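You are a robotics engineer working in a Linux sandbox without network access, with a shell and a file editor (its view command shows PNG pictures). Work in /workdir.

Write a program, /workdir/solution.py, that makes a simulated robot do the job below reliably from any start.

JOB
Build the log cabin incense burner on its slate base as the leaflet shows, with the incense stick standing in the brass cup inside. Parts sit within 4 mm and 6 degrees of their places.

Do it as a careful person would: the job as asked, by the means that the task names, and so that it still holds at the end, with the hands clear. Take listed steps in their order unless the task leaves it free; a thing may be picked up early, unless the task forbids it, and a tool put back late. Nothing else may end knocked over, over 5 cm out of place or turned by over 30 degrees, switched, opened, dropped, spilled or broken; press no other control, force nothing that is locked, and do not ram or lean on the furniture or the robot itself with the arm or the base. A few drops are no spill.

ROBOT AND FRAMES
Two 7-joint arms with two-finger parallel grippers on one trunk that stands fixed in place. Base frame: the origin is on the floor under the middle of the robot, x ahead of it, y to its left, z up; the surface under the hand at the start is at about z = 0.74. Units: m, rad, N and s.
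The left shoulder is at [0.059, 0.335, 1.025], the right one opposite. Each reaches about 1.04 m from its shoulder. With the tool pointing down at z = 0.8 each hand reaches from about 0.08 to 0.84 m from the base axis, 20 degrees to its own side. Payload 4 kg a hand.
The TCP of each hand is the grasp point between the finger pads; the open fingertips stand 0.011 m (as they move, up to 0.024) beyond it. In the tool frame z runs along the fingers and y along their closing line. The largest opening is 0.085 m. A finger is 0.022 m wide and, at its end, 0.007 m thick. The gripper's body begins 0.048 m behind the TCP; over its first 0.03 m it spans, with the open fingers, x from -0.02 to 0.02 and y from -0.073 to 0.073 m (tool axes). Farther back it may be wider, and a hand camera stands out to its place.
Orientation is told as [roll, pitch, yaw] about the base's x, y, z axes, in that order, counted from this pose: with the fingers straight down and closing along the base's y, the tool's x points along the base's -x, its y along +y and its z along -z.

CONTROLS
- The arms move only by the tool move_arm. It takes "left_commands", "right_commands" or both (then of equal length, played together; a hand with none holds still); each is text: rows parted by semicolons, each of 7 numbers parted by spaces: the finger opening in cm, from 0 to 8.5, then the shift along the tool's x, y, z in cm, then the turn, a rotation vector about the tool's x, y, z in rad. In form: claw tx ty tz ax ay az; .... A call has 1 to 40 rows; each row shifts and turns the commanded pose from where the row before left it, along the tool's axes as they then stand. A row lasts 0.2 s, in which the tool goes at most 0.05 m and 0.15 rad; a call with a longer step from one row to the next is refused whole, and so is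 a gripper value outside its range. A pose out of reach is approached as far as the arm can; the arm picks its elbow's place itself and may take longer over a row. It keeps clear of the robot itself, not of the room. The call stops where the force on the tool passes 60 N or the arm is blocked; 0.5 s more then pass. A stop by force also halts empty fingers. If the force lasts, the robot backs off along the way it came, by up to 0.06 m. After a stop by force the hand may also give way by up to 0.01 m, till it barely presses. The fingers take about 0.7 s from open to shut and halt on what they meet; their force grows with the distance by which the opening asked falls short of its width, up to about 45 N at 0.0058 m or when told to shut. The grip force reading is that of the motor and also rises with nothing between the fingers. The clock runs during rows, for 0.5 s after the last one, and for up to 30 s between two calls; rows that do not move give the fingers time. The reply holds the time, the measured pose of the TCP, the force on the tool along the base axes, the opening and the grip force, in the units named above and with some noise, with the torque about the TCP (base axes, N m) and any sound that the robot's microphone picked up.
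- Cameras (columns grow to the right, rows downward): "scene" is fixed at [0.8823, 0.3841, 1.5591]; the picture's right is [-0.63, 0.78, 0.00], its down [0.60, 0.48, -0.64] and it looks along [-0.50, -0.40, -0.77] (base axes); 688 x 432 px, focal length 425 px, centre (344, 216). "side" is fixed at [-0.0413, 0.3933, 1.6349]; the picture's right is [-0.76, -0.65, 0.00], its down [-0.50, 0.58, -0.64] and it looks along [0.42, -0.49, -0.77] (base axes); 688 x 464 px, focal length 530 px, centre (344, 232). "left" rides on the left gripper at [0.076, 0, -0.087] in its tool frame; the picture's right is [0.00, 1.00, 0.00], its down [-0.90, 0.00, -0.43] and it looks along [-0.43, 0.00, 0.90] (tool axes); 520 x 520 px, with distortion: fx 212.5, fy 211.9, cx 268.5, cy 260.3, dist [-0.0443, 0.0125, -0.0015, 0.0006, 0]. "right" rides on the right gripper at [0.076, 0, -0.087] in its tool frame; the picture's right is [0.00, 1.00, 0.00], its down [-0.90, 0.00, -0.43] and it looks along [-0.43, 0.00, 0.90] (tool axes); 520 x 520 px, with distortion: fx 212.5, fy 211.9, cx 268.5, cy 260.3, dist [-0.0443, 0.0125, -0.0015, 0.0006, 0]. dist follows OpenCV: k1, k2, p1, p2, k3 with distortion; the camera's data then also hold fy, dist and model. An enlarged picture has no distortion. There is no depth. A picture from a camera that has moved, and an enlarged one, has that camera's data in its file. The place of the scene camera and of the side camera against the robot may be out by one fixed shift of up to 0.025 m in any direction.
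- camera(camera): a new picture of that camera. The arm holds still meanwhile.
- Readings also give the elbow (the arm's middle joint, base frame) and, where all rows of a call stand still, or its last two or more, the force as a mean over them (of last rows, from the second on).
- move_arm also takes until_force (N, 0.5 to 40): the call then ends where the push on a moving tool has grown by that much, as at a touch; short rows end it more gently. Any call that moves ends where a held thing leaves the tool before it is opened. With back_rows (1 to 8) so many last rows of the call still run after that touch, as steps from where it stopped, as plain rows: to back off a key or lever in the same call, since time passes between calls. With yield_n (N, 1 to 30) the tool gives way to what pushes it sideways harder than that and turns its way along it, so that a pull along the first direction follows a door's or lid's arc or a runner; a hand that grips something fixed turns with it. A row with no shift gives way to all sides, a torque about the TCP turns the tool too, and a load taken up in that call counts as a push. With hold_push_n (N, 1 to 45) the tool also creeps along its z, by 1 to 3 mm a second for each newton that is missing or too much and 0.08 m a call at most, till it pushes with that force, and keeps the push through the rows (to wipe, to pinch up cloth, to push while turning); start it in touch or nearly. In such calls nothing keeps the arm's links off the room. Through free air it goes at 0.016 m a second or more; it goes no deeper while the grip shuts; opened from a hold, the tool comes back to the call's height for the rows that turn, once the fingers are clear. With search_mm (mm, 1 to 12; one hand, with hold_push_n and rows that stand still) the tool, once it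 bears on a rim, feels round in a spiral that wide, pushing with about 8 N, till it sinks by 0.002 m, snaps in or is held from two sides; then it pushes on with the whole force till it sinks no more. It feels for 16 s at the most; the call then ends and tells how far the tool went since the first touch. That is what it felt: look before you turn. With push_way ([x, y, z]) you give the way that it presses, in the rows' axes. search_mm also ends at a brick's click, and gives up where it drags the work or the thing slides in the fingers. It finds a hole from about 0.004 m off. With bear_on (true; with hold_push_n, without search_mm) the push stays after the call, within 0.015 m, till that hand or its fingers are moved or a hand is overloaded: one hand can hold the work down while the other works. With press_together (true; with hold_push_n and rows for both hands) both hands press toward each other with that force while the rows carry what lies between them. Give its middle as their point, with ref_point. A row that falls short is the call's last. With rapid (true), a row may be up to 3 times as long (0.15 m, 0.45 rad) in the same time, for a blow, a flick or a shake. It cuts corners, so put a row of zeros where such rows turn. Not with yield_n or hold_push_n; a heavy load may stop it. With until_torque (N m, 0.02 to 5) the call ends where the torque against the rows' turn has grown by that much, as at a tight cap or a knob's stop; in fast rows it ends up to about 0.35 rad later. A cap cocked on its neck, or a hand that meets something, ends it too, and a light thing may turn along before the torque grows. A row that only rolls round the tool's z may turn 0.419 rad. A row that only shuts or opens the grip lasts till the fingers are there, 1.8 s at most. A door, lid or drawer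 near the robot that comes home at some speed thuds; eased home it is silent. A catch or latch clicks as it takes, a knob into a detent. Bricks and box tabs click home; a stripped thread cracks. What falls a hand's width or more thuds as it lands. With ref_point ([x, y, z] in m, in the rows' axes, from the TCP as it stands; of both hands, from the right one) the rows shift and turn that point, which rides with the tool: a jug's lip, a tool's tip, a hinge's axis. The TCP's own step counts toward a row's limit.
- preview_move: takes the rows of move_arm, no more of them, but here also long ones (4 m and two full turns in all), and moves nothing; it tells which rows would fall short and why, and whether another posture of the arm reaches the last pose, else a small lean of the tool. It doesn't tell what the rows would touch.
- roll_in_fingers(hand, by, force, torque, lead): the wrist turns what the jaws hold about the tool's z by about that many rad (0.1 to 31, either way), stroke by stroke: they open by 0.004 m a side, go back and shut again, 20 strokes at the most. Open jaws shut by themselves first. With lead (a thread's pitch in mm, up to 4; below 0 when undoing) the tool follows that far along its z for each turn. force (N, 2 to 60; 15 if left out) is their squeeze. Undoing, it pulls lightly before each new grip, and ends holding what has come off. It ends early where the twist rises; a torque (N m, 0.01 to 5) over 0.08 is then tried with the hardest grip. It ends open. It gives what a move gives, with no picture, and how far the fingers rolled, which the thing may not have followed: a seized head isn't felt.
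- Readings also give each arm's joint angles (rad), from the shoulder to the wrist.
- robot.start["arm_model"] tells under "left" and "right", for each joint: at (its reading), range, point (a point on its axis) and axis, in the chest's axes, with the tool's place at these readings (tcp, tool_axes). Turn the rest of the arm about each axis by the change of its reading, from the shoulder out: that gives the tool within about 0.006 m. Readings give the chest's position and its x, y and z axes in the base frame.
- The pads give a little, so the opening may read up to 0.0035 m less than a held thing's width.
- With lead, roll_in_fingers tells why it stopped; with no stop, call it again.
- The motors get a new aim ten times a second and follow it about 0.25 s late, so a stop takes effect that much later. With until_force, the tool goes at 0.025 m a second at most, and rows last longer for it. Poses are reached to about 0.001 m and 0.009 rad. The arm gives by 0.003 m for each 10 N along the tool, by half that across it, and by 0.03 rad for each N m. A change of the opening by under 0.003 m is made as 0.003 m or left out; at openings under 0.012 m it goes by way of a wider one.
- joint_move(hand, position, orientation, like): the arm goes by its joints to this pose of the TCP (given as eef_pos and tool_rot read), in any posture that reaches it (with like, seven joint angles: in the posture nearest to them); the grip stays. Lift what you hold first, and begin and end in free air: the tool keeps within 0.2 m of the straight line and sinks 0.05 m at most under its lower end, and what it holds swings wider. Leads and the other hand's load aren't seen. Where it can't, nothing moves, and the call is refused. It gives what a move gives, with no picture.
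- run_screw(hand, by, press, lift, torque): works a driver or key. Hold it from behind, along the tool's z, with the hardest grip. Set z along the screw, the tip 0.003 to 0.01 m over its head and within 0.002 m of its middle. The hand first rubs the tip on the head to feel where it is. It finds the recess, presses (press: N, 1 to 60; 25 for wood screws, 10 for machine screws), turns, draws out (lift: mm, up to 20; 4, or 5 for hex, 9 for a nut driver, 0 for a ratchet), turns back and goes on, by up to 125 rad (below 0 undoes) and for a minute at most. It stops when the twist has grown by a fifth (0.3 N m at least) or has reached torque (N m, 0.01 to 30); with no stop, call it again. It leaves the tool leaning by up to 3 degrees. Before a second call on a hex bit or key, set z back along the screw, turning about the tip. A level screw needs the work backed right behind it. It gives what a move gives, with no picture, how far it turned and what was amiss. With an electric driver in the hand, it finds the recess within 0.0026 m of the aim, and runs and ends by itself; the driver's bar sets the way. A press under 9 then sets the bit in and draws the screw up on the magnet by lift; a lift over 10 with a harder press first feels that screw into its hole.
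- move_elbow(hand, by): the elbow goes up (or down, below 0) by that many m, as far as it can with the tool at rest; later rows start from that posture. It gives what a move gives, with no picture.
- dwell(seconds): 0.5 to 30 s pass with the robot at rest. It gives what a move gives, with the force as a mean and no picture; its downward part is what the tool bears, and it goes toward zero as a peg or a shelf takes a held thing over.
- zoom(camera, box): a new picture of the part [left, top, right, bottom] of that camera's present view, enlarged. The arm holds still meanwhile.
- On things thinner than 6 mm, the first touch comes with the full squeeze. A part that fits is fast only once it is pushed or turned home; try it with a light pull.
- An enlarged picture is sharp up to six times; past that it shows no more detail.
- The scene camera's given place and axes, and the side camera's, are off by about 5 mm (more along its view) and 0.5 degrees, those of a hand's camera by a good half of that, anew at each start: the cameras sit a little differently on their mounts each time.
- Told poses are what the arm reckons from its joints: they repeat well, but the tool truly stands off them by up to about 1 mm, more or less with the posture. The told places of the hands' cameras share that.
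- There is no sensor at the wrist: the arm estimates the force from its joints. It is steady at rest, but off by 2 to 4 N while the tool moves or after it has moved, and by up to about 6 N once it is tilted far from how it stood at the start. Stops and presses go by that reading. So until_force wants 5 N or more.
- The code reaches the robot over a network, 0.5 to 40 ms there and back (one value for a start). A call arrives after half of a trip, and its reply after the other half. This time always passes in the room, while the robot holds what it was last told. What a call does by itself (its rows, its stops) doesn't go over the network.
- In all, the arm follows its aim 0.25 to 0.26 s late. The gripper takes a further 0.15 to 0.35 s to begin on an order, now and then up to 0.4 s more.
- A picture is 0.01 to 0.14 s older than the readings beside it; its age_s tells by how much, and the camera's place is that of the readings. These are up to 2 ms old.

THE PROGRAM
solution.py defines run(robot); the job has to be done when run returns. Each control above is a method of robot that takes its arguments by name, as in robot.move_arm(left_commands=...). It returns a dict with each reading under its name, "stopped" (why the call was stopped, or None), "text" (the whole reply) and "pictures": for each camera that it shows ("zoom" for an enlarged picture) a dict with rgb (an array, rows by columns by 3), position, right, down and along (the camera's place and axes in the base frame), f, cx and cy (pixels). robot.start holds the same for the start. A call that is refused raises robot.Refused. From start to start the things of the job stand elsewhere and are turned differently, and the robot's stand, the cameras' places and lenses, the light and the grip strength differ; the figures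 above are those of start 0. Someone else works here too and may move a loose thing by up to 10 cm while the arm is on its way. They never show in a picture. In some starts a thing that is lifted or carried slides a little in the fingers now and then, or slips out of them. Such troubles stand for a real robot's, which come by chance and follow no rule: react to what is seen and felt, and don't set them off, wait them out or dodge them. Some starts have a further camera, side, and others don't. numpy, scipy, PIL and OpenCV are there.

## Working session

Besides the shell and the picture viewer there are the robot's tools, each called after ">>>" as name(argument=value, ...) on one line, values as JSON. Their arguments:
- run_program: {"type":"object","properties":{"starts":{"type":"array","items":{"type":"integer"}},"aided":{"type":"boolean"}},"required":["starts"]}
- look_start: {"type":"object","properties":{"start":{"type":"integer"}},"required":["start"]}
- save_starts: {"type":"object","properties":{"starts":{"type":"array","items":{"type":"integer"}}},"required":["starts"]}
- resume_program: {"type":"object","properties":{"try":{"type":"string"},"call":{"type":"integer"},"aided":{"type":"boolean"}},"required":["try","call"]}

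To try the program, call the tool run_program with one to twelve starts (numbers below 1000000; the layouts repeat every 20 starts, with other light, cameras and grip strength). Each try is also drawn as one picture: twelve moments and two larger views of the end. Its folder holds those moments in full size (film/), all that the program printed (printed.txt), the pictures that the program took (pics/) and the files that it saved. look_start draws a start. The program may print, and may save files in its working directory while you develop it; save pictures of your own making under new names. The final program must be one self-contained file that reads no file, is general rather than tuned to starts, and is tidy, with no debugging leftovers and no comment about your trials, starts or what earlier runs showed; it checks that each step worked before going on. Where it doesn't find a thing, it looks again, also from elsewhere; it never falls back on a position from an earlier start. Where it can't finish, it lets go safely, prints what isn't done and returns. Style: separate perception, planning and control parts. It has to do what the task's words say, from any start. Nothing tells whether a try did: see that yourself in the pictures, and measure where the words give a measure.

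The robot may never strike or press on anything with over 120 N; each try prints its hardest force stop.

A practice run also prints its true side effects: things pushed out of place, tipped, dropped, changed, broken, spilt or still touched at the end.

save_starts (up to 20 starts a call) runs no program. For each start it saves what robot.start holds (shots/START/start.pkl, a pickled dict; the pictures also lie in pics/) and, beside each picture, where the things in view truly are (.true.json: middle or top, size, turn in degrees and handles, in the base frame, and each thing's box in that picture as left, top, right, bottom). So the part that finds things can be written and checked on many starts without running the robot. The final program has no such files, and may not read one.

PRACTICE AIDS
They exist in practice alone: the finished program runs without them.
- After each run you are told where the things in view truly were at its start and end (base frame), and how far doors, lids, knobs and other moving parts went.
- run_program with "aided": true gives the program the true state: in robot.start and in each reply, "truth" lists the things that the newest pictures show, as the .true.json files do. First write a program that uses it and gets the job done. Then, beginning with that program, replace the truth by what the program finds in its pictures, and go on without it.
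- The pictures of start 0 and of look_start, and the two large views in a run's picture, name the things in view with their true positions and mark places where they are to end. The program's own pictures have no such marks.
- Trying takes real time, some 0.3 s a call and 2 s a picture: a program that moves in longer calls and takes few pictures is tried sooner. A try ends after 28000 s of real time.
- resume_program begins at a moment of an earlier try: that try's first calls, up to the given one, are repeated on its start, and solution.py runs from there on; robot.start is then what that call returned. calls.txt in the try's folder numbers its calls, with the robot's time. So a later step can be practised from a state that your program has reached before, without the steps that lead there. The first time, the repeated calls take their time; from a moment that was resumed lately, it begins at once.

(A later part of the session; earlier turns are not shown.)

```bash
cd /workdir && cat src/30_pictures.py src/40_fit.py
```

```text
# ---------------------------------------------------------------------------
# Perception: pictures and colours
# ---------------------------------------------------------------------------

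# Colours as log ratios to the table's own. For each material: its range of lightness, then
# red minus green (dark end, light end, spread) and blue minus green (the same).
COLOURS = np.array([
    [-0.80, 0.35, 0.035, -0.015, 0.014, -0.045, 0.02, 0.017],
    [-1.70, -0.30, 0.51, 0.28, 0.055, -0.43, -0.11, 0.105],
    [-1.20, -0.20, -0.10, -0.08, 0.022, 0.16, 0.15, 0.026],
    [-1.70, -0.35, -0.54, -0.40, 0.070, -0.33, -0.07, 0.065],
    [-1.80, -0.35, 1.13, 0.62, 0.125, -0.20, 0.10, 0.075],
    [-1.90, -0.35, 0.10, 0.00, 0.035, -0.52, -0.36, 0.080],
    [-1.05, 0.40, 0.08, -0.025, 0.022, -0.045, 0.105, 0.026],
    [-2.20, 0.20, 0.53, 0.05, 0.090, -1.80, -0.62, 0.230],
    [-3.50, -1.25, 0.08, 0.00, 0.040, -0.02, 0.05, 0.050]], np.float32)
DARK_LEVEL = 6.0
WORK_AREA = np.array([[0.1, -0.8], [1.1, 0.8]])


def likelihoods(rgb, white):
    """How likely each material (first axis) is to show these colours."""
    level = (rgb / white).max(-1, keepdims=True)
    clipped = (rgb > 244) & (rgb.min(-1, keepdims=True) < 250)
    rgb = np.where(clipped, np.maximum(rgb, white * level), rgb)
    logs = np.log((rgb + DARK_LEVEL) / (white + DARK_LEVEL)).astype(np.float32)
    light, red, blue = logs.mean(-1), logs[..., 0] - logs[..., 1], logs[..., 2] - logs[..., 1]
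    grain = (1.2 / (rgb.mean(-1) + DARK_LEVEL)).astype(np.float32) ** 2
    grain += (0.05 * np.minimum(light + 0.6, 0)) ** 2
    odds = []
    for dark, bright, red0, red1, red_spread, blue0, blue1, blue_spread in COLOURS:
        inside = np.clip(light, dark, bright)
        share = (inside - dark) / (bright - dark)
        red_var, blue_var = red_spread ** 2 + grain, blue_spread ** 2 + grain
        misfit = ((red - red0 - share * (red1 - red0)) ** 2 / red_var
                  + (blue - blue0 - share * (blue1 - blue0)) ** 2 / blue_var
                  + ((light - inside) / np.where(light > bright, 0.15, 0.3)) ** 2)
        odds.append((1 + misfit / 8) ** -5 / np.sqrt(red_var * blue_var) / (bright - dark))
    return np.array(odds)


def camera_pose(data):
    u, _, vt = np.linalg.svd(np.c_[data["right"], data["down"], data["along"]])
    return pose(data["position"], u @ vt)


class Eye:
    """What is known of one hand's camera: its mount, the mount's error, and the table's colour and outline."""

    def __init__(self, data, reading):
        self.lens = data
        self.mount = inverse(reading) @ camera_pose(data)
        self.pairs = [(reading, camera_pose(data))]
        self.offset = np.zeros(3)
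        self.error = np.zeros(6)
        self.white = np.full(3, 200.0)
        self.table = WORK_AREA

    def compare(self, data, reading):
        """The camera's told places stand off the tool's readings by a small fixed shift, which the wrist's
        turns tell apart from the mount."""
        self.pairs.append((reading, camera_pose(data)))
        rows = [np.c_[tool[:3, :3], np.eye(3)] for tool, _ in self.pairs] + [0.2 * np.eye(6)[3:]]
        gaps = [camera[:3, 3] - tool[:3, 3] for tool, camera in self.pairs] + [np.zeros(3)]
        self.mount[:3, 3], self.offset = np.split(np.linalg.lstsq(np.vstack(rows), np.hstack(gaps), rcond=None)[0], 2)

    def correction(self):
        return nudged(np.eye(4), self.error)


class Picture:
    """An undistorted picture from a hand's camera."""

    def __init__(self, data, eye, gap):
        self.rgb = np.asarray(data["rgb"], np.float32)
        self.eye = eye
        self.told = camera_pose(data)
        self.f = data["f"]
        self.centre = np.array([data["cx"], data["cy"]])
        self.tool = self.told @ inverse(eye.mount)
        self.hand = (hand_solid(round(gap / MM) - 2, False), self.tool)

    @property
    def camera(self):
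        return self.told @ self.eye.correction()

    def project(self, points):
        local = apply(inverse(self.camera), points)
        return local[..., :2] / np.maximum(local[..., 2:], 1e-3) * self.f + self.centre

    def rays(self, pixels):
        flat = (pixels - self.centre) / self.f
        return unit(np.c_[flat, np.ones(len(flat))]) @ self.camera[:3, :3].T

    def expect(self, bodies, pixels):
        """What should show at these pixels, as `cast_all` tells it; beyond the table's edge it is the floor."""
        origin, rays = self.camera[:3, 3], self.rays(pixels)
        depth, normal, material, which = cast_all(bodies, origin, rays)
        ground = origin[:2] + rays[:, :2] * (TABLE_TOP - origin[2]) / np.minimum(rays[:, 2:], -1e-3)
        low, high = self.eye.table
        material[(which < 0) & ((ground < low + 0.004) | (ground > high - 0.004)).any(1)] = FLOOR
        return depth, normal, material, which

    @property
    def grid(self):
        """The middles of the picture's blocks of 3 by 3 pixels."""
        height, width = self.rgb.shape[:2]
        return np.stack(np.meshgrid(np.arange(0, width, 3), np.arange(0, height, 3)), -1).reshape(-1, 2) + 1.5

    def spread(self, values):
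        """An image of the picture's size from a value for each point of the grid."""
        height, width = self.rgb.shape[:2]
        small = values.reshape(-1, (width + 2) // 3).astype(np.float32)
        return cv2.resize(small, None, fx=3, fy=3, interpolation=cv2.INTER_NEAREST)[:height, :width]

    def holds(self, pixels, margin=3):
        return ((pixels > margin) & (pixels < np.array(self.rgb.shape[1::-1]) - margin)).all(-1)

    def sample(self, pixels, image=None):
        """Values of the picture (or of an image of its size) at a 2-d array of pixel places."""
        at = (pixels - 0.5).astype(np.float32)
        image = self.rgb if image is None else image
        return cv2.remap(image, at, None, cv2.INTER_LINEAR, borderMode=cv2.BORDER_REPLICATE)

    def clear_of_hand(self):
        """An image that is 1 where the hand's own fingers do not hide the view."""
        mask = np.ones(self.rgb.shape[:2], np.float32)
        for piece in self.hand[0].pieces[2:]:
            corners = self.project(apply(self.tool, piece.points)).clip(-9000, 9000)
            cv2.fillConvexPoly(mask, cv2.convexHull(corners.astype(np.int32)), 0)
        body = self.project(apply(self.tool, [(0.024, 0, -0.047)]))[0, 1]
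        mask[max(int(body), 0):] = 0
        return mask

    def materials(self, rgb):
        odds = likelihoods(rgb, self.eye.white)
        return odds / (odds.sum(0) + 0.05)


def table_colour(picture):
    """The table's colour from a picture of its middle, even where a channel is clipped."""
    middle = itertools.product(np.linspace(0.42, 0.7, 50), np.linspace(-0.3, 0.3, 100), [TABLE_TOP])
    pixels = picture.project(np.array(list(middle)))[None]
    colours = picture.sample(pixels)[picture.holds(pixels) & (picture.sample(pixels, picture.clear_of_hand) > 0.5)]
    light = colours.mean(1)
    lit = colours[light > 0.8 * np.percentile(light, 80)]
    weakest = np.median(lit, 0).argmin()
    whole = lit[lit.max(1) < 250]
    if len(whole) < 0.02 * len(lit):
        return np.median(lit, 0)
    tint = np.median(whole / whole[:, weakest, None], 0)
    return tint * np.median(lit[:, weakest])


# ---------------------------------------------------------------------------
# Perception: fitting a shape's edges to pictures
# ---------------------------------------------------------------------------

ON_TABLE = np.array([0.03, 0.03, 0.0003, 0.001, 0.001, 0.3])
MOUNT_DOUBT = np.array([0.003, 0.003, 0.005, 0.005, 0.005, 0.005])
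Fit = collections.namedtuple("Fit", "pose score seen doubt")


def outline(picture, bodies, others, most):
    """Points on the edges of (solid, pose) pairs that the picture should show.

    Gives their places, pixels and normals in the picture, the materials on the two sides and how
    clear an edge to expect (1 where the material changes).
    """
    origin = picture.camera[:3, 3]
    starts, ends, owners = [], [], []
    for k, (solid, T) in enumerate(bodies):
        towards = apply(inverse(T), origin) - solid.edges.mean(1)
        front = np.einsum("efi,ei->ef", solid.edge_faces, towards) > 0
        sharp = (solid.edge_faces[:, 0] * solid.edge_faces[:, 1]).sum(1) < 0.75
        edges = apply(T, solid.edges[(front[:, 0] != front[:, 1]) | (front.all(1) & sharp)])
        starts.append(edges[:, 0])
        ends.append(edges[:, 1])
        owners.append(np.full(len(edges), k))
    starts, ends, owners = np.vstack(starts), np.vstack(ends), np.concatenate(owners)
    lengths = np.linalg.norm(np.cross(ends - starts, unit(starts - origin)), axis=1)
    run = np.r_[0, np.cumsum(lengths)]
    pixel = distance(picture.camera, bodies[0][1]) / picture.f
    spacing = max(4 * pixel, run[-1] / (8 * most))
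    along = np.arange(spacing / 2, run[-1], spacing)
    edge = np.searchsorted(run, along) - 1
    way = ends[edge] - starts[edge]
    points = starts[edge] + way * ((along - run[edge]) / lengths[edge])[:, None]
    keep = np.flatnonzero(picture.holds(picture.project(points), 6))
    keep = keep[::len(keep) // (3 * most) + 1]
    points, way, owners = points[keep], way[keep], owners[edge[keep]]
    for k, (solid, T) in enumerate(bodies):
        mine = np.flatnonzero(owners == k)
        owners[mine[solid.clearance(apply(inverse(T), points[mine])) < -0.3 * MM]] = -1
    points, way = points[owners >= 0], way[owners >= 0]
    pixels = picture.project(points)
    normals = unit(picture.project(points + MM * unit(way)) - pixels)[:, ::-1] * [-1, 1]

    scene = [*bodies, *others, picture.hand]
    offset = max(1.5, 0.5 * MM / pixel)
    sides = picture.expect(scene, np.vstack([pixels - offset * normals, pixels + offset * normals]))
    depth, face, material, which = (a.reshape(2, len(points), *a.shape[1:]) for a in sides)
    reach = np.linalg.norm(points - origin, axis=1)
    nearest = which[depth.argmin(0), np.arange(len(points))]
    shown = ((depth.max(0) > reach - 2 * MM) & (np.abs(depth.min(0) - reach) < 10 * MM)
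             & (nearest < len(bodies)) & (which != len(scene) - 1).all(0))
    step = np.minimum(depth.max(0), 9) - np.minimum(depth.min(0), 9) > 12 * MM
    crease = (face[0] * face[1]).sum(1) < 0.75
    floor = (material == FLOOR).any(0)
    clarity = np.select([floor, material[0] != material[1], step, crease], [0.4, 1.0, 0.4, 0.2], 0.0) * shown
    keep = clarity > 0
    return points[keep], pixels[keep], normals[keep], material[:, keep], clarity[keep]


def edges_across(picture, pixels, normals, materials, reach):
    """The four likeliest edges within reach (in pixels) of each point: offsets and weights."""
    count, half = len(pixels), 20
    stride = np.maximum(1.0, reach / (half - 4))
    steps = np.arange(-half, half + 1)
    across = (stride[:, None] * steps)[:, :, None, None] * normals[:, None, None]
    beside = np.linspace(-2.4, 2.4, 4)[:, None] * (normals[:, ::-1] * [-1, 1])[:, None, None]
    grid = pixels[:, None, None] + across + beside
    profile = picture.sample(grid.reshape(count, -1, 2)).reshape(count, len(steps), -1, 3).mean(2)
    slope = np.linalg.norm(ndimage.gaussian_filter1d(profile, 0.9, axis=1, order=1), axis=2)
    contrast = slope / (ndimage.uniform_filter1d(profile.mean(2), 5, axis=1) + 20)

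    rows = np.arange(count)
    odds = likelihoods(profile, picture.eye.white)
    odds = np.concatenate([np.sqrt(odds / (odds.max(0) + 0.02)), np.full_like(odds[:1], 0.7)])
    window = np.array([1, 1, 1, 0, 0, 0, 0, 0, 0]) / 3
    before = ndimage.correlate1d(odds[materials[0], rows], window, axis=1, mode="nearest")
    after = ndimage.correlate1d(odds[materials[1], rows], window[::-1], axis=1, mode="nearest")
    suits = (0.03 + before) * (0.03 + after)
    weight = suits * contrast ** 2 / (contrast ** 2 + 0.06 ** 2) * np.sqrt(slope / (slope.max(1, keepdims=True) + 1e-6))
    weight *= (slope >= np.roll(slope, 1, 1)) & (slope > np.roll(slope, -1, 1)) & (np.abs(steps) < half - 2)

    best = np.clip(np.argsort(-weight, axis=1)[:, :4], 1, 2 * half - 1)
    left, peak, right = (slope[rows[:, None], best + k] for k in (-1, 0, 1))
    fine = np.clip(0.5 * (left - right) / np.minimum(left - 2 * peak + right, -1e-3), -0.5, 0.5)
    return (steps[best] + fine) * stride[:, None], weight[rows[:, None], best]


def edge_evidence(picture, bodies, others, reach, most):
    """Edge points with the direction in which the picture fixes each, and candidate offsets in m."""
    points, pixels, normals, materials, clarity = outline(picture, bodies, others, most)
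    if len(points) < 4:
        return None
    camera = picture.camera
    local = apply(inverse(camera), points)
    gradient = np.c_[normals, -(normals * local[:, :2]).sum(1) / local[:, 2]]
    pixel = local[:, 2] / picture.f / np.linalg.norm(gradient, axis=1)
    offsets, weights = edges_across(picture, pixels, normals, materials, reach / pixel)
    share = np.full(len(points), min(1.0, 60 / clarity.sum()))
    return dict(points=points, ways=unit(gradient) @ camera[:3, :3].T, offsets=offsets * pixel[:, None],
                weights=weights, pixel=pixel, clarity=clarity, share=share,
                camera=np.c_[-unit(gradient), -np.cross(local, unit(gradient))])


def fit_shape(pictures, shape, guess, others=(), frame=None, doubt=ON_TABLE, reaches=(10, 4, 1.5), eye=None):
    """Moves a rigid shape, given as (solid, local pose) pairs, till its edges lie on the pictures'.

    The guess is trusted as far as `doubt` says, along and about the axes of `frame`. With `eye`, that
    camera's mount is corrected as well. `seen` counts the points on clear edges that the pictures
    should show, and the score is the share of them that were found.
    """
    frame = pose(guess[:3, 3]) if frame is None else frame
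    trust = 1 / np.r_[doubt, MOUNT_DOUBT if eye else np.full(6, 1e-7)] ** 2
    state = np.r_[np.zeros(6), eye.error if eye else np.zeros(6)]
    T = guess
    for reach in np.array(reaches) * MM:
        bodies = [(solid, T @ local) for solid, local in shape]
        found = [edge_evidence(p, bodies, others, reach, 250 if reach > 5 * MM else 450) for p in pictures]
        found = [e for e in found if e]
        if not found:
            return Fit(guess, 0.0, 0.0, np.full(6, np.inf))
        e = {key: np.concatenate([f[key] for f in found]) for key in found[0]}
        ways = e["ways"] @ frame[:3, :3]
        arms = apply(inverse(frame), e["points"]) - state[:3]
        J = np.c_[ways, np.cross(arms, ways), e["camera"]]
        change = np.zeros(12)
        for blur in reach * np.array([0.5, 0.4, 0.3, 0.22, 0.16, 0.12]):
            sigma = np.sqrt(blur ** 2 + (0.2 * MM) ** 2 + (0.4 * e["pixel"]) ** 2)
            misses = e["offsets"] - (J @ change)[:, None]
            belief = e["weights"] * np.exp(-0.5 * (misses / sigma[:, None]) ** 2)
            belief /= belief.sum(1, keepdims=True) + 0.06
            weight = e["clarity"] * e["share"] / sigma ** 2
            information = (J.T * (weight * belief.sum(1))) @ J + np.diag(trust)
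            pull = J.T @ (weight * (belief * misses).sum(1)) - trust * (state + change)
            change += np.linalg.solve(information, pull)
        state += change
        T = frame @ nudged(np.eye(4), state[:6]) @ inverse(frame) @ guess
        if eye:
            eye.error = state[6:].copy()
    close = np.abs(e["offsets"] - (J @ change)[:, None]) < (0.6 * MM + e["pixel"])[:, None]
    met = np.minimum((e["weights"] * close).max(1) / 0.25, 1)
    counts = e["clarity"] ** 3
    spread = np.sqrt(np.diag(np.linalg.inv(information))[:6])
    return Fit(T, float(met @ counts / (counts.sum() + 3)), float(counts.sum()), spread)
```

```bash
cd /workdir && cat src/75_lookout.py
```

```text
# ---------------------------------------------------------------------------
# Looking: keeps the scene up to date with the hands' cameras
# ---------------------------------------------------------------------------

SURVEY_HEIGHT, REVIEW_HEIGHT, CLOSE_HEIGHT = 0.43, 0.31, 0.24
REVIEW_REACH = 0.26
SURE, LIKELY, DOUBTFUL = 0.8, 0.55, 0.3
CABIN_DOUBT = np.array([0.01, 0.01, 0.0008, 0.002, 0.002, 0.1])
ASKEW = np.array([0.003, 0.003, 0.0012, 0.03, 0.03, 0.06])
LOOSE_IN_HAND = np.array([0.008, 0.0006, 0.008, 0.02, 0.2, 0.02])
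SUNK_IN_HAND = np.array([0.001, 0.0004, 0.008, 0.006, 0.012, 0.01])
FAST_IN_HAND = np.array([0.001, 0.0004, 0.0007, 0.006, 0.012, 0.01])
SLIDES = [(x, 0, z, 0, a, 0) for x, z, a in ((0.014, 0, 0), (-0.014, 0, 0), (0, 0.01, 0), (0, 0, 0.2), (0, 0, -0.2))]


def fit_with_retries(picture, kind, guess, others, frame, doubt, reaches, steps):
    """Fits a part; unless that is convincing, also from guesses moved by these steps in `frame`."""
    best = fit_shape([picture], kind.shape, guess, others, frame, doubt, reaches)
    for step in steps if best.score < 0.87 else ():
        moved = frame @ nudged(np.eye(4), np.array(step, float)) @ inverse(frame) @ guess
        fit = fit_shape([picture], kind.shape, moved, others, frame, doubt, reaches)
        if fit.score > best.score + 0.08:
            best = fit
    return best


class Lookout:
    """Decides from where to look, takes the pictures, and notes in the scene what they show."""

    def __init__(self, crew, scene):
        self.crew, self.scene = crew, scene

    def view(self, arm, spot, height, twist=0.0, lean=0.0, points=None):
        """A picture from over a spot, or from as near to there as the hand gets."""
        arm.opening = WIDE_OPEN
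        try:
            self.crew.travel(arm, view_pose(arm, spot, height, twist, lean))
        except Trouble:
            arm.back_off(settle=2)
        return arm.look(points, 0.025)

    def calibrate(self, arm):
        """Finds the base, and from several views of it the error of the camera's mount."""
        twist = np.sign(arm.twist)
        for x, y in ((0.45, 0.08), (0.55, -0.02), (0.45, 0.25), (0.45, 0.08)):
            first = self.view(arm, (x, y * arm.sign), SURVEY_HEIGHT, 1.8 * twist)
            arm.eye.white, arm.eye.error = table_colour(first), np.zeros(6)
            for base in search([first], Volume([first], WORK_AREA), [BASE]):
                self.scene.base = base.pose
                corners = apply(base.pose, BASE.hull.points)
                close = [self.view(arm, base.pose[:2, 3], CLOSE_HEIGHT, share * twist, lean, corners)
                         for share, lean in ((1.9, 0.0), (-1.5, 0.0), (0.0, 0.3))]
                fit = fit_shape([first, *close], BASE.shape, base.pose, eye=arm.eye, reaches=(14, 7, 3, 1.5, 1.2))
                if fit.score > SURE:
                    self.scene.base = fit.pose
                    return first
        raise Stuck("the slate base was not found")

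    def survey(self):
        """Finds the table's edges and all that stands on it."""
        scene, pictures = self.scene, []
        for arm in self.crew.arms:
            self.crew.use(arm)
            pictures.append(self.calibrate(arm))
            pictures += [self.view(arm, (x, y * arm.sign), SURVEY_HEIGHT, lean=lean)
                         for x, y, lean in ((0.68, 0.1, 0.25), (0.68, 0.4, 0.2), (0.44, 0.42, 0.0))]
        leaflet = search(pictures, Volume(pictures, WORK_AREA), [LEAFLET], scene.finds())
        scene.table = Volume(pictures, WORK_AREA, leaflet).table_outline()
        for arm in self.crew.arms:
            arm.eye.table = scene.table
        scene.loose = leaflet + search(pictures, Volume(pictures, WORK_AREA, leaflet), PARTS, scene.finds() + leaflet)

    def look_over(self, spot=None):
        """Looks closely round a spot, and then all over the table as long as a part is missing."""
        spots = [np.array(p) for p in itertools.product((0.38, 0.62), (0, 0.26, -0.26, 0.5, -0.5))]
        if spot is not None:
            self.review(spot)
            spots.sort(key=lambda other: np.linalg.norm(other - spot))
        for other in spots:
            if self.scene.missing():
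                self.review(other)

    def review(self, spot):
        """Makes sure of everything near a spot, from four sides."""
        scene, arm = self.scene, self.crew.arm_for(spot)
        out = unit(spot - arm.reach.shoulder[:2])
        pictures = [self.view(arm, spot + ahead * out + aside * out[::-1] * [-1, 1], REVIEW_HEIGHT)
                    for ahead, aside in ((-0.04, 0.0), (0.05, 0.12), (0.14, 0.0), (0.05, -0.12))]
        area = np.array([spot - REVIEW_REACH, spot + REVIEW_REACH])

        def near(T):
            return np.linalg.norm(T[:2, 3] - spot) < REVIEW_REACH - 0.04

        doubted = []
        if near(scene.base):
            self.find_cabin(pictures, area)
            for slot in scene.exposed():
                scene.built.remove(slot)
                doubted.append(Find(slot.kind, scene.base @ slot.place, rest=None))
        doubted += [find for find in scene.loose if find.kind in PARTS and near(find.pose)]
        for find in doubted:
            scene.remove(find)
        believed, moved = scene.finds() + doubted, []
        for find in doubted:
            if unmoved(pictures, find, [other for other in believed if other is not find]):
                scene.add(find)
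            else:
                moved.append(find)
        for kind in scene.missing():
            while kind in scene.missing():
                guesses = search_stray(pictures, kind, scene.finds(), area)
                if not guesses or guesses[0].score < DOUBTFUL or not self.inspect(guesses[0], LIKELY):
                    break
        for find in moved:
            if find.kind in scene.missing() and not any(clash(find, other) for other in scene.finds()):
                self.inspect(find, 0.4)

    def find_cabin(self, pictures, area):
        """Fits the cabin where it is believed to be and, if it does not show there, searches the area."""
        scene = self.scene

        def fitted(guess):
            return fit_shape(best_views(pictures, BASE, guess, 4), scene.cabin(), guess, reaches=(10, 4, 2))

        fit = fitted(scene.base)
        if fit.score < LIKELY:
            fit = max([fit, *map(fitted, Volume(pictures, area).matches(BASE, 8))], key=lambda fit: fit.score)
        if fit.score > DOUBTFUL:
            scene.base = fit.pose

    def inspect(self, guess, least):
        """Looks for a part from close by and from three sides, and notes it if it shows this well."""
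        scene, kind = self.scene, guess.kind
        spot = apply(guess.pose, kind.solid.middle)[:2]
        arm, corners = self.crew.arm_for(spot), apply(guess.pose, kind.hull.points)
        bearing = np.arctan2(*(spot - arm.reach.shoulder[:2])[::-1])
        twist = wrap(2 * (bearing - np.arctan2(guess.pose[1, 0], guess.pose[0, 0]))) / 2 if kind in LOGS else 0.0
        ahead, aside = turn((bearing - twist) * UP)[:2, :2].T
        pictures = [self.view(arm, spot + 0.04 * ahead + shift * aside, CLOSE_HEIGHT, twist, points=corners)
                    for shift in (0.15, 0.0, -0.15)]
        area = spot + np.array([[-1], [1]]) * (kind.solid.radius + 0.04)
        guesses = [guess, *search_stray(pictures, kind, scene.finds(), area)[:3]]
        find = explain(pictures, kind, [guess.pose for guess in guesses], scene.finds(), scene.places(kind))
        if find.score > least:
            scene.add(find)
        return find.score > least

    def sight(self, arm, part, others):
        """A part as the arm's camera sees it now; None if it does not lie about as believed."""
        kind = part.kind
        picture = arm.look(apply(part.pose, kind.hull.points), 0.02)
        frame = pose(apply(part.pose, kind.solid.middle))
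        steps = [np.r_[shift * part.pose[:3, 0], 0, 0, 0] for shift in both(0.015)] if kind in LOGS else ()
        fit = fit_with_retries(picture, kind, part.pose, solids(others), frame,
                               ASKEW if part.rest is None else ON_TABLE, (7, 3, 1.2), steps)
        seen = part._replace(pose=fit.pose)
        same = angle(fit.pose, part.pose) < 0.5 and length_credit([picture], seen, others)
        return seen if same and fit.score > min(0.6, 0.75 * part.score) else None

    def sight_load(self, arm):
        """Sees where the part sits in the hand: as before, sunk a little, or moved anyhow between the
        pads, whichever is the least change that fits. Tells whether it was made out."""
        kind, others = arm.load.kind, solids(self.scene.finds() + self.crew.other(arm).finds()[:1])
        picture = arm.look(apply(arm.tool @ arm.load.held, kind.hull.points), 0.015)
        tool = arm.tool
        believed = tool @ arm.load.held
        down = unit(tool[2, 1] * tool[:3, 1] - UP)
        frame = pose(tool[:3, 3], np.c_[np.cross(tool[:3, 1], down), tool[:3, 1], down])
        fits = [fit_shape([picture], kind.shape, believed, others, frame, FAST_IN_HAND, (2.5, 1.2)),
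                fit_shape([picture], kind.shape, believed, others, frame, SUNK_IN_HAND, (8, 3, 1.2)),
                fit_with_retries(picture, kind, believed, others, frame, LOOSE_IN_HAND, (8, 3, 1.2), SLIDES)]
        fit = fits[np.argmax([fit.score - penalty for fit, penalty in zip(fits, (0.0, 0.02, 0.05))])]
        if fit.score > DOUBTFUL:
            arm.load = arm.load._replace(held=inverse(tool) @ fit.pose)
        return fit.score > DOUBTFUL

    def sight_cabin(self, arm, others=()):
        """Sees where the cabin stands, as far as it shows; gives the picture."""
        scene = self.scene
        picture = arm.look(apply(scene.base, BASE.hull.points), 0.03)
        load = [(arm.load.kind.solid, arm.tool @ arm.load.held)] if arm.load else []
        guide, rest = scene.guide()
        others = [*others, *load, *solids(scene.loose), *((solid, scene.base @ place) for solid, place in rest)]
        fit = fit_shape([picture], guide, scene.base, others, doubt=CABIN_DOUBT, reaches=(6, 2.5, 1.2))
        if fit.seen > 40 and fit.score < 0.45:
            raise Trouble("the cabin is not where it was", scene.base[:3, 3])
        if fit.score > LIKELY and fit.doubt[:2].max() < 0.5 * MM:
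            scene.base = fit.pose
        return picture

    def sits(self, picture, slot):
        """Whether a built part shows in its slot; one that is hidden passes."""
        kind, place = slot.kind, self.scene.base @ slot.place
        others = [find for find in self.scene.finds() if find.kind is not kind or distance(find.pose, place) > MM]
        if refit([picture], kind, place, others, SEAT_PLAY, (2,)).seen < 10:
            return True
        best = explain([picture], kind, [place], others, [place])
        return best.score > 0.45 and kind.mismatch(best.pose, place) < SEATED
```

```bash
cd /workdir && cat src/80_job.py src/70_control.py
```

```text
# ---------------------------------------------------------------------------
# The job
# ---------------------------------------------------------------------------

TOUCH = 8.0
MOST_SETBACKS = 22


class Builder:
    """Builds the cabin part by part, in the leaflet's order, and mends what goes wrong on the way."""

    def __init__(self, robot):
        self.scene = Scene()
        self.crew = Crew(robot, self.scene)
        self.lookout = Lookout(self.crew, self.scene)

    def pick(self, plan):
        """Takes a part, looking at it twice on the way down; gives the arm."""
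        scene, arm, part, grip = self.scene, self.crew.use(plan.arm), plan.part, plan.grip
        arm.opening = plan.opening
        self.crew.travel(arm, backed(part.pose @ grip.take, 0.06))
        others = scene.finds([part]) + self.crew.other(arm).finds()[:1]

        def sight(believed):
            seen = self.lookout.sight(arm, believed, others)
            if seen is None:
                scene.remove(plan.part)
                arm.setbacks.append(believed.pose @ grip.take)
                raise Trouble(f"the {believed.kind.name} is not where it was", believed.pose[:3, 3])
            return seen

        part = sight(part)
        top = apply(part.pose, part.kind.hull.points)[:, 2].max() - TABLE_TOP
        rise = top + 0.008 - lowest(hand_solid(round(plan.opening / MM)), part.pose @ grip.take)
        arm.go([backed(part.pose @ grip.take, rise)], settle=2)
        take = sight(part).pose @ grip.take
        scene.remove(plan.part)
        arm.go([backed(take, rise - 0.004), take], until_force=TOUCH)
        arm.grasp(grip.load)
        if not self.lookout.sight_load(arm):
            arm.release()
            arm.setbacks.append(take)
            raise Trouble(f"the {part.kind.name} does not sit in the fingers as it should", take[:3, 3])
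        return arm

    def aim(self, arm, slots):
        """Looks at the load and the cabin, and plans how to bring them together."""
        if not self.lookout.sight_load(arm):
            arm.send([np.zeros(6)])
            raise Trouble(f"the {arm.load.kind.name} has shifted in the fingers", arm.tool[:3, 3])
        self.lookout.sight_cabin(arm)
        return self.seat_for(arm, slots)

    def seat_for(self, arm, slots):
        seat = plan_seat(self.scene, arm, arm.load, slots, self.scene.cloud(), GRAZING)
        if np.isinf(seat.cost):
            raise Trouble(f"the {arm.load.kind.name} cannot be put in as it is held", arm.tool[:3, 3])
        return seat

    def put_in(self, arm, slots):
        """Brings the load to one of the slots, lets it down and checks that it sits."""
        scene, kind = self.scene, arm.load.kind

        def tool_at(offset):
            return scene.base @ shifted(seat.place, offset) @ inverse(arm.load.held)

        seat = self.seat_for(arm, slots)
        slot = seat.slot
        self.crew.travel(arm, tool_at(slot.entry + 0.02 * UP))
        seat = self.aim(arm, [slot])
        arm.go([tool_at(slot.entry + 0.01 * UP), tool_at(slot.entry)], settle=2)
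        for push in (TOUCH, TOUCH, 1.6 * TOUCH):
            seat = self.aim(arm, [slot])
            home = tool_at(-0.0005 * UP)
            arm.move([tool_at((slot.entry[2] - 0.003) * UP), home], until_force=push, settle=1)
            if distance(arm.tool, home) < 0.0035:
                break
            arm.go([backed(arm.tool, 0.004), tool_at(slot.entry)], settle=2)
        else:
            arm.setbacks.append(home)
            raise Trouble(f"the {kind.name} does not go into its place", home[:3, 3])
        arm.release()
        arm.back_off(settle=2)
        picture = self.lookout.sight_cabin(arm, [(kind.solid, scene.base @ slot.place)])
        scene.built.append(slot)
        if not self.lookout.sits(picture, slot):
            raise Trouble(f"the {kind.name} may not sit right", home[:3, 3])

    def put_down(self, arm):
        """Sets the load down on a free place of the table; gives how it should lie there."""
        kind = self.crew.use(arm).load.kind
        landing = plan_landing(self.scene, arm, arm.load)
        if landing is None:
            raise Stuck(f"there is no place to put the {kind.name} down")
        self.crew.travel(arm, landing.pose @ inverse(arm.load.held))
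        sure = self.lookout.sight_load(arm)
        down = landing.pose @ inverse(arm.load.held)
        arm.go([shifted(down, (0.012 if sure else 0.04) * UP)])
        arm.move([shifted(down, -0.002 * UP)], until_force=6.0)
        arm.release()
        arm.back_off()
        return landing

    def hand_over(self, giver):
        """Lets the other hand take the load from its top; gives the arm that holds it then."""
        taker, kind = self.crew.other(giver), giver.load.kind
        plan = plan_handover(giver, taker, giver.load, self.scene.cloud())
        if np.isinf(plan.cost):
            return giver
        self.crew.travel(giver, plan.pose @ inverse(giver.load.held), settle=0)
        giver.go([plan.pose @ inverse(giver.load.held)], settle=2)
        if not self.lookout.sight_load(giver):
            return giver
        part = Find(kind, giver.tool @ giver.load.held, rest=None)
        self.pick(Pick(taker, part, plan.grip, plan.grip.load.width + GRASP_ROOM, plan.cost))
        giver.release()
        giver.back_off()
        return taker

    def push(self, plan):
        """Pushes a part along the table; gives how it should lie then."""
        arm = self.crew.use(plan.arm)
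        arm.opening = 0.0
        self.crew.travel(arm, plan.start, settle=0)
        arm.go([shifted(plan.start, 0.04 * UP)], settle=2)
        self.scene.remove(plan.part)
        arm.go([plan.start], until_force=TOUCH)
        arm.move([shifted(plan.start, plan.shift)], until_force=1.5 * TOUCH)
        arm.move([shifted(arm.tool, -0.006 * unit(plan.shift))])
        arm.back_off()
        return plan.part._replace(pose=shifted(plan.part.pose, plan.shift))

    def fetch(self, parts, slots):
        """Moves one of the parts straight into one of the slots; tells whether there was a way."""
        scene, cloud = self.scene, self.scene.cloud(parts)
        plan = plan_pick(scene, self.crew.arms, parts, upright_grips(slots[0].kind),
                         lambda arm, load: plan_seat(scene, arm, load, slots, cloud).cost)
        if plan is None:
            return False
        if plan.part.kind is ROOF:
            self.look_before_roofing(plan, slots[0])
        self.put_in(self.pick(plan), slots)
        return True

    def look_before_roofing(self, plan, slot):
        """The roof will hide the cabin, so that is measured beforehand, from the same pose."""
        scene, arm = self.scene, self.crew.use(plan.arm)
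        seat = plan_seat(scene, arm, plan.grip.load, [slot], scene.cloud([plan.part]))
        arm.opening = WIDE_OPEN
        self.crew.travel(arm, scene.base @ shifted(seat.place, 0.03 * UP) @ inverse(plan.grip.load.held))
        self.lookout.sight_cabin(arm)

    def rearrange(self, parts):
        """Sets one of the parts upright on a free place. Failing that, it is laid down in another way or,
        if the fingers have no room to take it, pushed clear. Gives how it should lie then."""
        scene, arms = self.scene, self.crew.arms
        kind, cloud = parts[0].kind, scene.cloud(parts)

        def in_one_go(arm, load):
            return lie_cost(load, [0])

        def by_both_hands(arm, load):
            return plan_handover(arm, self.crew.other(arm), load, cloud).cost

        def anyhow(arm, load):
            return lie_cost(load, range(1, len(kind.rests)))

        plan = (plan_pick(scene, arms, parts, any_grips(kind), in_one_go)
                or plan_pick(scene, arms, parts, giving_grips(kind), by_both_hands, tolerance=2.5)
                or plan_pick(scene, arms, parts, any_grips(kind), anyhow))
        if plan is None:
            push = plan_push(scene, arms, parts)
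            if push:
                return self.push(push)
            plan = plan_pick(scene, arms, parts, any_grips(kind), anyhow, least=GRAZING)
        if plan is None:
            raise Stuck(f"there is no way to take the {kind.name}")
        arm = self.pick(plan)
        return self.put_down(arm if upright_lies(arm.load) else self.hand_over(arm))

    def advance(self, slots):
        """Takes the next step towards filling the slots; gives a spot that needs a new look, if any."""
        scene, kind = self.scene, slots[0].kind
        if not scene.loose_of(kind):
            self.lookout.look_over()
        parts = scene.in_the_way()[:1] or scene.loose_of(kind)
        if not parts:
            raise Stuck(f"the {kind.name} was not found")
        if parts[0].kind is kind and self.fetch(parts, slots):
            last_chance = all(slot.kind is ROOF for slot in scene.open_slots())
            return scene.base[:2, 3] if last_chance else None
        moved = self.rearrange(parts)
        return None if self.lookout.inspect(moved, LIKELY) else moved.pose[:2, 3]

    def take_stock(self, spot):
        """Frees the hands and looks at what may have changed round a spot."""
        for arm in sorted(self.crew.arms, key=lambda arm: arm.load is not None):
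            if arm.load:
                self.lookout.inspect(self.put_down(arm), LIKELY)
            elif not arm.parked:
                arm.back_off()
        self.lookout.look_over(spot)

    def build(self):
        """Surveys the table and goes on step by step till every slot is filled."""
        self.lookout.survey()
        self.lookout.look_over()
        spot = None
        for _ in range(len(SLOTS) + MOST_SETBACKS):
            try:
                if spot is not None:
                    self.take_stock(spot)
                slots = self.scene.open_slots()
                if not slots:
                    return
                spot = self.advance(slots)
            except Trouble as trouble:
                print(f"{trouble}; looking again")
                spot = trouble.spot
        raise Stuck("too much has gone wrong")

    def finish(self):
        """Sets down what is still held, and takes the hands clear."""
        for arm in self.crew.arms:
            with contextlib.suppress(Trouble, Stuck):
                if arm.load:
                    self.put_down(arm)
            with contextlib.suppress(Trouble):
                if arm.load:
                    arm.move([shifted(arm.tool, (TABLE_TOP - arm.tool[2, 3]) * UP)], until_force=6.0)
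                    arm.release()
                    arm.back_off()
            with contextlib.suppress(Trouble):
                if not arm.parked:
                    self.crew.park(arm)


def run(robot):
    builder = Builder(robot)
    try:
        builder.build()
    except (Stuck, Trouble) as reason:
        print(f"stopped: {reason}")
    builder.finish()
    left = [slot.kind.name for slot in SLOTS if slot not in builder.scene.built]
    print(f"not done: {', '.join(left)}" if left else "the cabin is built")


# ---------------------------------------------------------------------------
# Control: the arms with their grippers and cameras
# ---------------------------------------------------------------------------

WIDE_OPEN = 0.085
MOST_ROWS = 40
ROW_SHIFT, ROW_TURN = 0.049, 0.147


class Trouble(Exception):
    """A step did not go as planned; things round `spot` may not be as believed."""

    def __init__(self, what, spot):
        super().__init__(what)
        self.spot = np.array(spot[:2])


class Stuck(Exception):
    """The job cannot be finished."""


def tool_reading(reply, side):
    rotation = Rotation.from_euler("xyz", reply[f"{side}_tool_rot"]).as_matrix()
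    return pose(reply[f"{side}_eef_pos"], rotation @ FINGERS_DOWN)


class Arm:
    """One arm: where its tool is, what it holds, and the poses at which it came to grief."""

    def __init__(self, robot, side):
        self.robot, self.side = robot, side
        self.sign = 1 if side == "left" else -1
        self.reach = Reach(robot.start, side)
        self.opening = WIDE_OPEN
        self.load = None
        self.parked = True
        self.setbacks = []
        self.eye = Eye(robot.start["pictures"][side], tool_reading(robot.start, side))
        self.read(robot.start)

    def read(self, reply):
        def reading(name):
            return reply[f"{self.side}_{name}"]
        self.told = tool_reading(reply, self.side)
        self.tool = shifted(self.told, self.eye.offset)
        self.gap = reading("finger_gap")
        self.twist = self.reach.twist_sign * reading("joint angles")[6]
        self.stopped = reply["stopped"]

    def finds(self):
        """The hand and its load as things that stand in the room."""
        load = [Find(self.load.kind, self.tool @ self.load.held)] if self.load else []
        return [Find(hand_kind(round(self.gap / MM)), self.tool), *load]

    def rows(self, path):
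        """The steps, in the tool's own axes, that lead along the poses; they are shorter with a load."""
        rows, last, pace = [], self.tool, 0.5 if self.load else 1.0
        for T in path:
            count = int(max(distance(last, T) / ROW_SHIFT, angle(last, T) / ROW_TURN) / pace) + 1
            poses = [between(last, T, k / count) for k in range(count + 1)]
            for a, b in itertools.pairwise(poses):
                step = inverse(a) @ b
                rows.append(np.r_[100 * step[:3, 3], turn_vector(step[:3, :3])])
            last = T
        return rows

    def text(self, rows):
        return ";".join(" ".join(f"{v:.4f}" for v in (100 * self.opening, *row)) for row in rows)

    def send(self, rows, **options):
        try:
            self.read(self.robot.move_arm(**{f"{self.side}_commands": self.text(rows)}, **options))
        except self.robot.Refused as refusal:
            raise Trouble(f"a move was refused: {refusal}", self.tool[:3, 3]) from refusal
        if self.load and self.gap < self.load.width - 0.0042:
            kind, self.load = self.load.kind, None
            raise Trouble(f"the {kind.name} slipped out of the fingers", self.tool[:3, 3])

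    def move(self, path, settle=0, **options):
        """Follows the poses; tells whether the tool got to the last one."""
        for first in range(0, len(path), MOST_ROWS):
            leg = path[first:first + MOST_ROWS]
            rows = self.rows(leg) + [np.zeros(6)] * settle
            for row in range(0, len(rows), MOST_ROWS):
                self.send(rows[row:row + MOST_ROWS], **options)
                if self.stopped:
                    return False
            if distance(self.tool, leg[-1]) > 0.012 or angle(self.tool, leg[-1]) > 0.06:
                return False
        return True

    def go(self, path, **options):
        """Follows the poses, or raises Trouble."""
        if not self.move(path, **options):
            self.setbacks.append(path[-1])
            raise Trouble(f"the {self.side} hand did not get to where it was sent", self.tool[:3, 3])

    def set_fingers(self, opening):
        self.opening = opening
        self.send([np.zeros(6)])

    def grasp(self, load):
        self.set_fingers(max(load.width - 0.006, 0.0))
        if abs(self.gap - load.width) > 0.004:
            self.set_fingers(min(max(self.gap, load.width) + RELEASE_ROOM, WIDE_OPEN))
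            raise Trouble(f"the fingers did not take the {load.kind.name}", self.tool[:3, 3])
        self.load = load

    def release(self):
        load, self.load = self.load, None
        self.set_fingers(load.width + RELEASE_ROOM)

    def back_off(self, settle=0):
        self.move([self.reach.pulled_in(backed(self.tool, rise)) for rise in (0.015, 0.04, 0.07)], settle=settle)

    def look(self, points=None, margin=0.0):
        """A picture of the points with this much room round them; without points, the whole view."""
        lens = self.eye.lens
        size = min(lens["rgb"].shape[:2])
        middle, half = np.full(2, size / 2), size / 2
        if points is not None:
            local = apply(inverse(self.tool @ self.eye.mount), points)
            depth = np.maximum(local[:, 2:], 0.02)
            flat = np.vstack([(local[:, :2] + s * margin) / depth for s in (-1, 1)])
            flat *= 1 + lens["dist"][0] * np.minimum((flat ** 2).sum(1, keepdims=True), 1.5)
            pixels = np.clip(flat * lens["f"] + [lens["cx"], lens["cy"]], 0, size)
            half = np.clip(np.ptp(pixels, axis=0).max() / 2, size / 10, size / 2)
            middle = np.clip((pixels.min(0) + pixels.max(0)) / 2, half, size - half)
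        corner, side = (middle - half).astype(int).tolist(), int(2 * half)
        data = self.robot.zoom(camera=self.side, box=[*corner, corner[0] + side, corner[1] + side])["pictures"]["zoom"]
        self.eye.compare(data, self.told)
        picture = Picture(data, self.eye, self.gap)
        self.tool = picture.tool
        return picture


class Crew:
    """Both arms: one works while the other waits at its side of the table."""

    def __init__(self, robot, scene):
        self.scene = scene
        self.arms = [Arm(robot, "right"), Arm(robot, "left")]
        self.arms[1].parked = False

    def other(self, arm):
        return self.arms[arm is self.arms[0]]

    def travel(self, arm, goal, settle=2):
        path = route(arm, goal, cloud_of(self.scene.finds() + self.other(arm).finds()))
        if path is None:
            arm.setbacks.append(goal)
            raise Trouble(f"the {arm.side} hand has no clear way", goal[:3, 3])
        arm.go(path, settle=settle)

    def park(self, arm):
        self.travel(arm, view_pose(arm, (0.42, 0.63 * arm.sign), 0.4, np.clip(arm.twist, -1.2, 1.2)), settle=0)
        arm.parked = True

    def use(self, arm):
        other = self.other(arm)
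        if not other.parked and not other.load:
            self.park(other)
        arm.parked = False
        return arm

    def arm_for(self, spot):
        return self.use(min(self.arms, key=lambda arm: -arm.sign * spot[1] + 0.12 * arm.parked))
```

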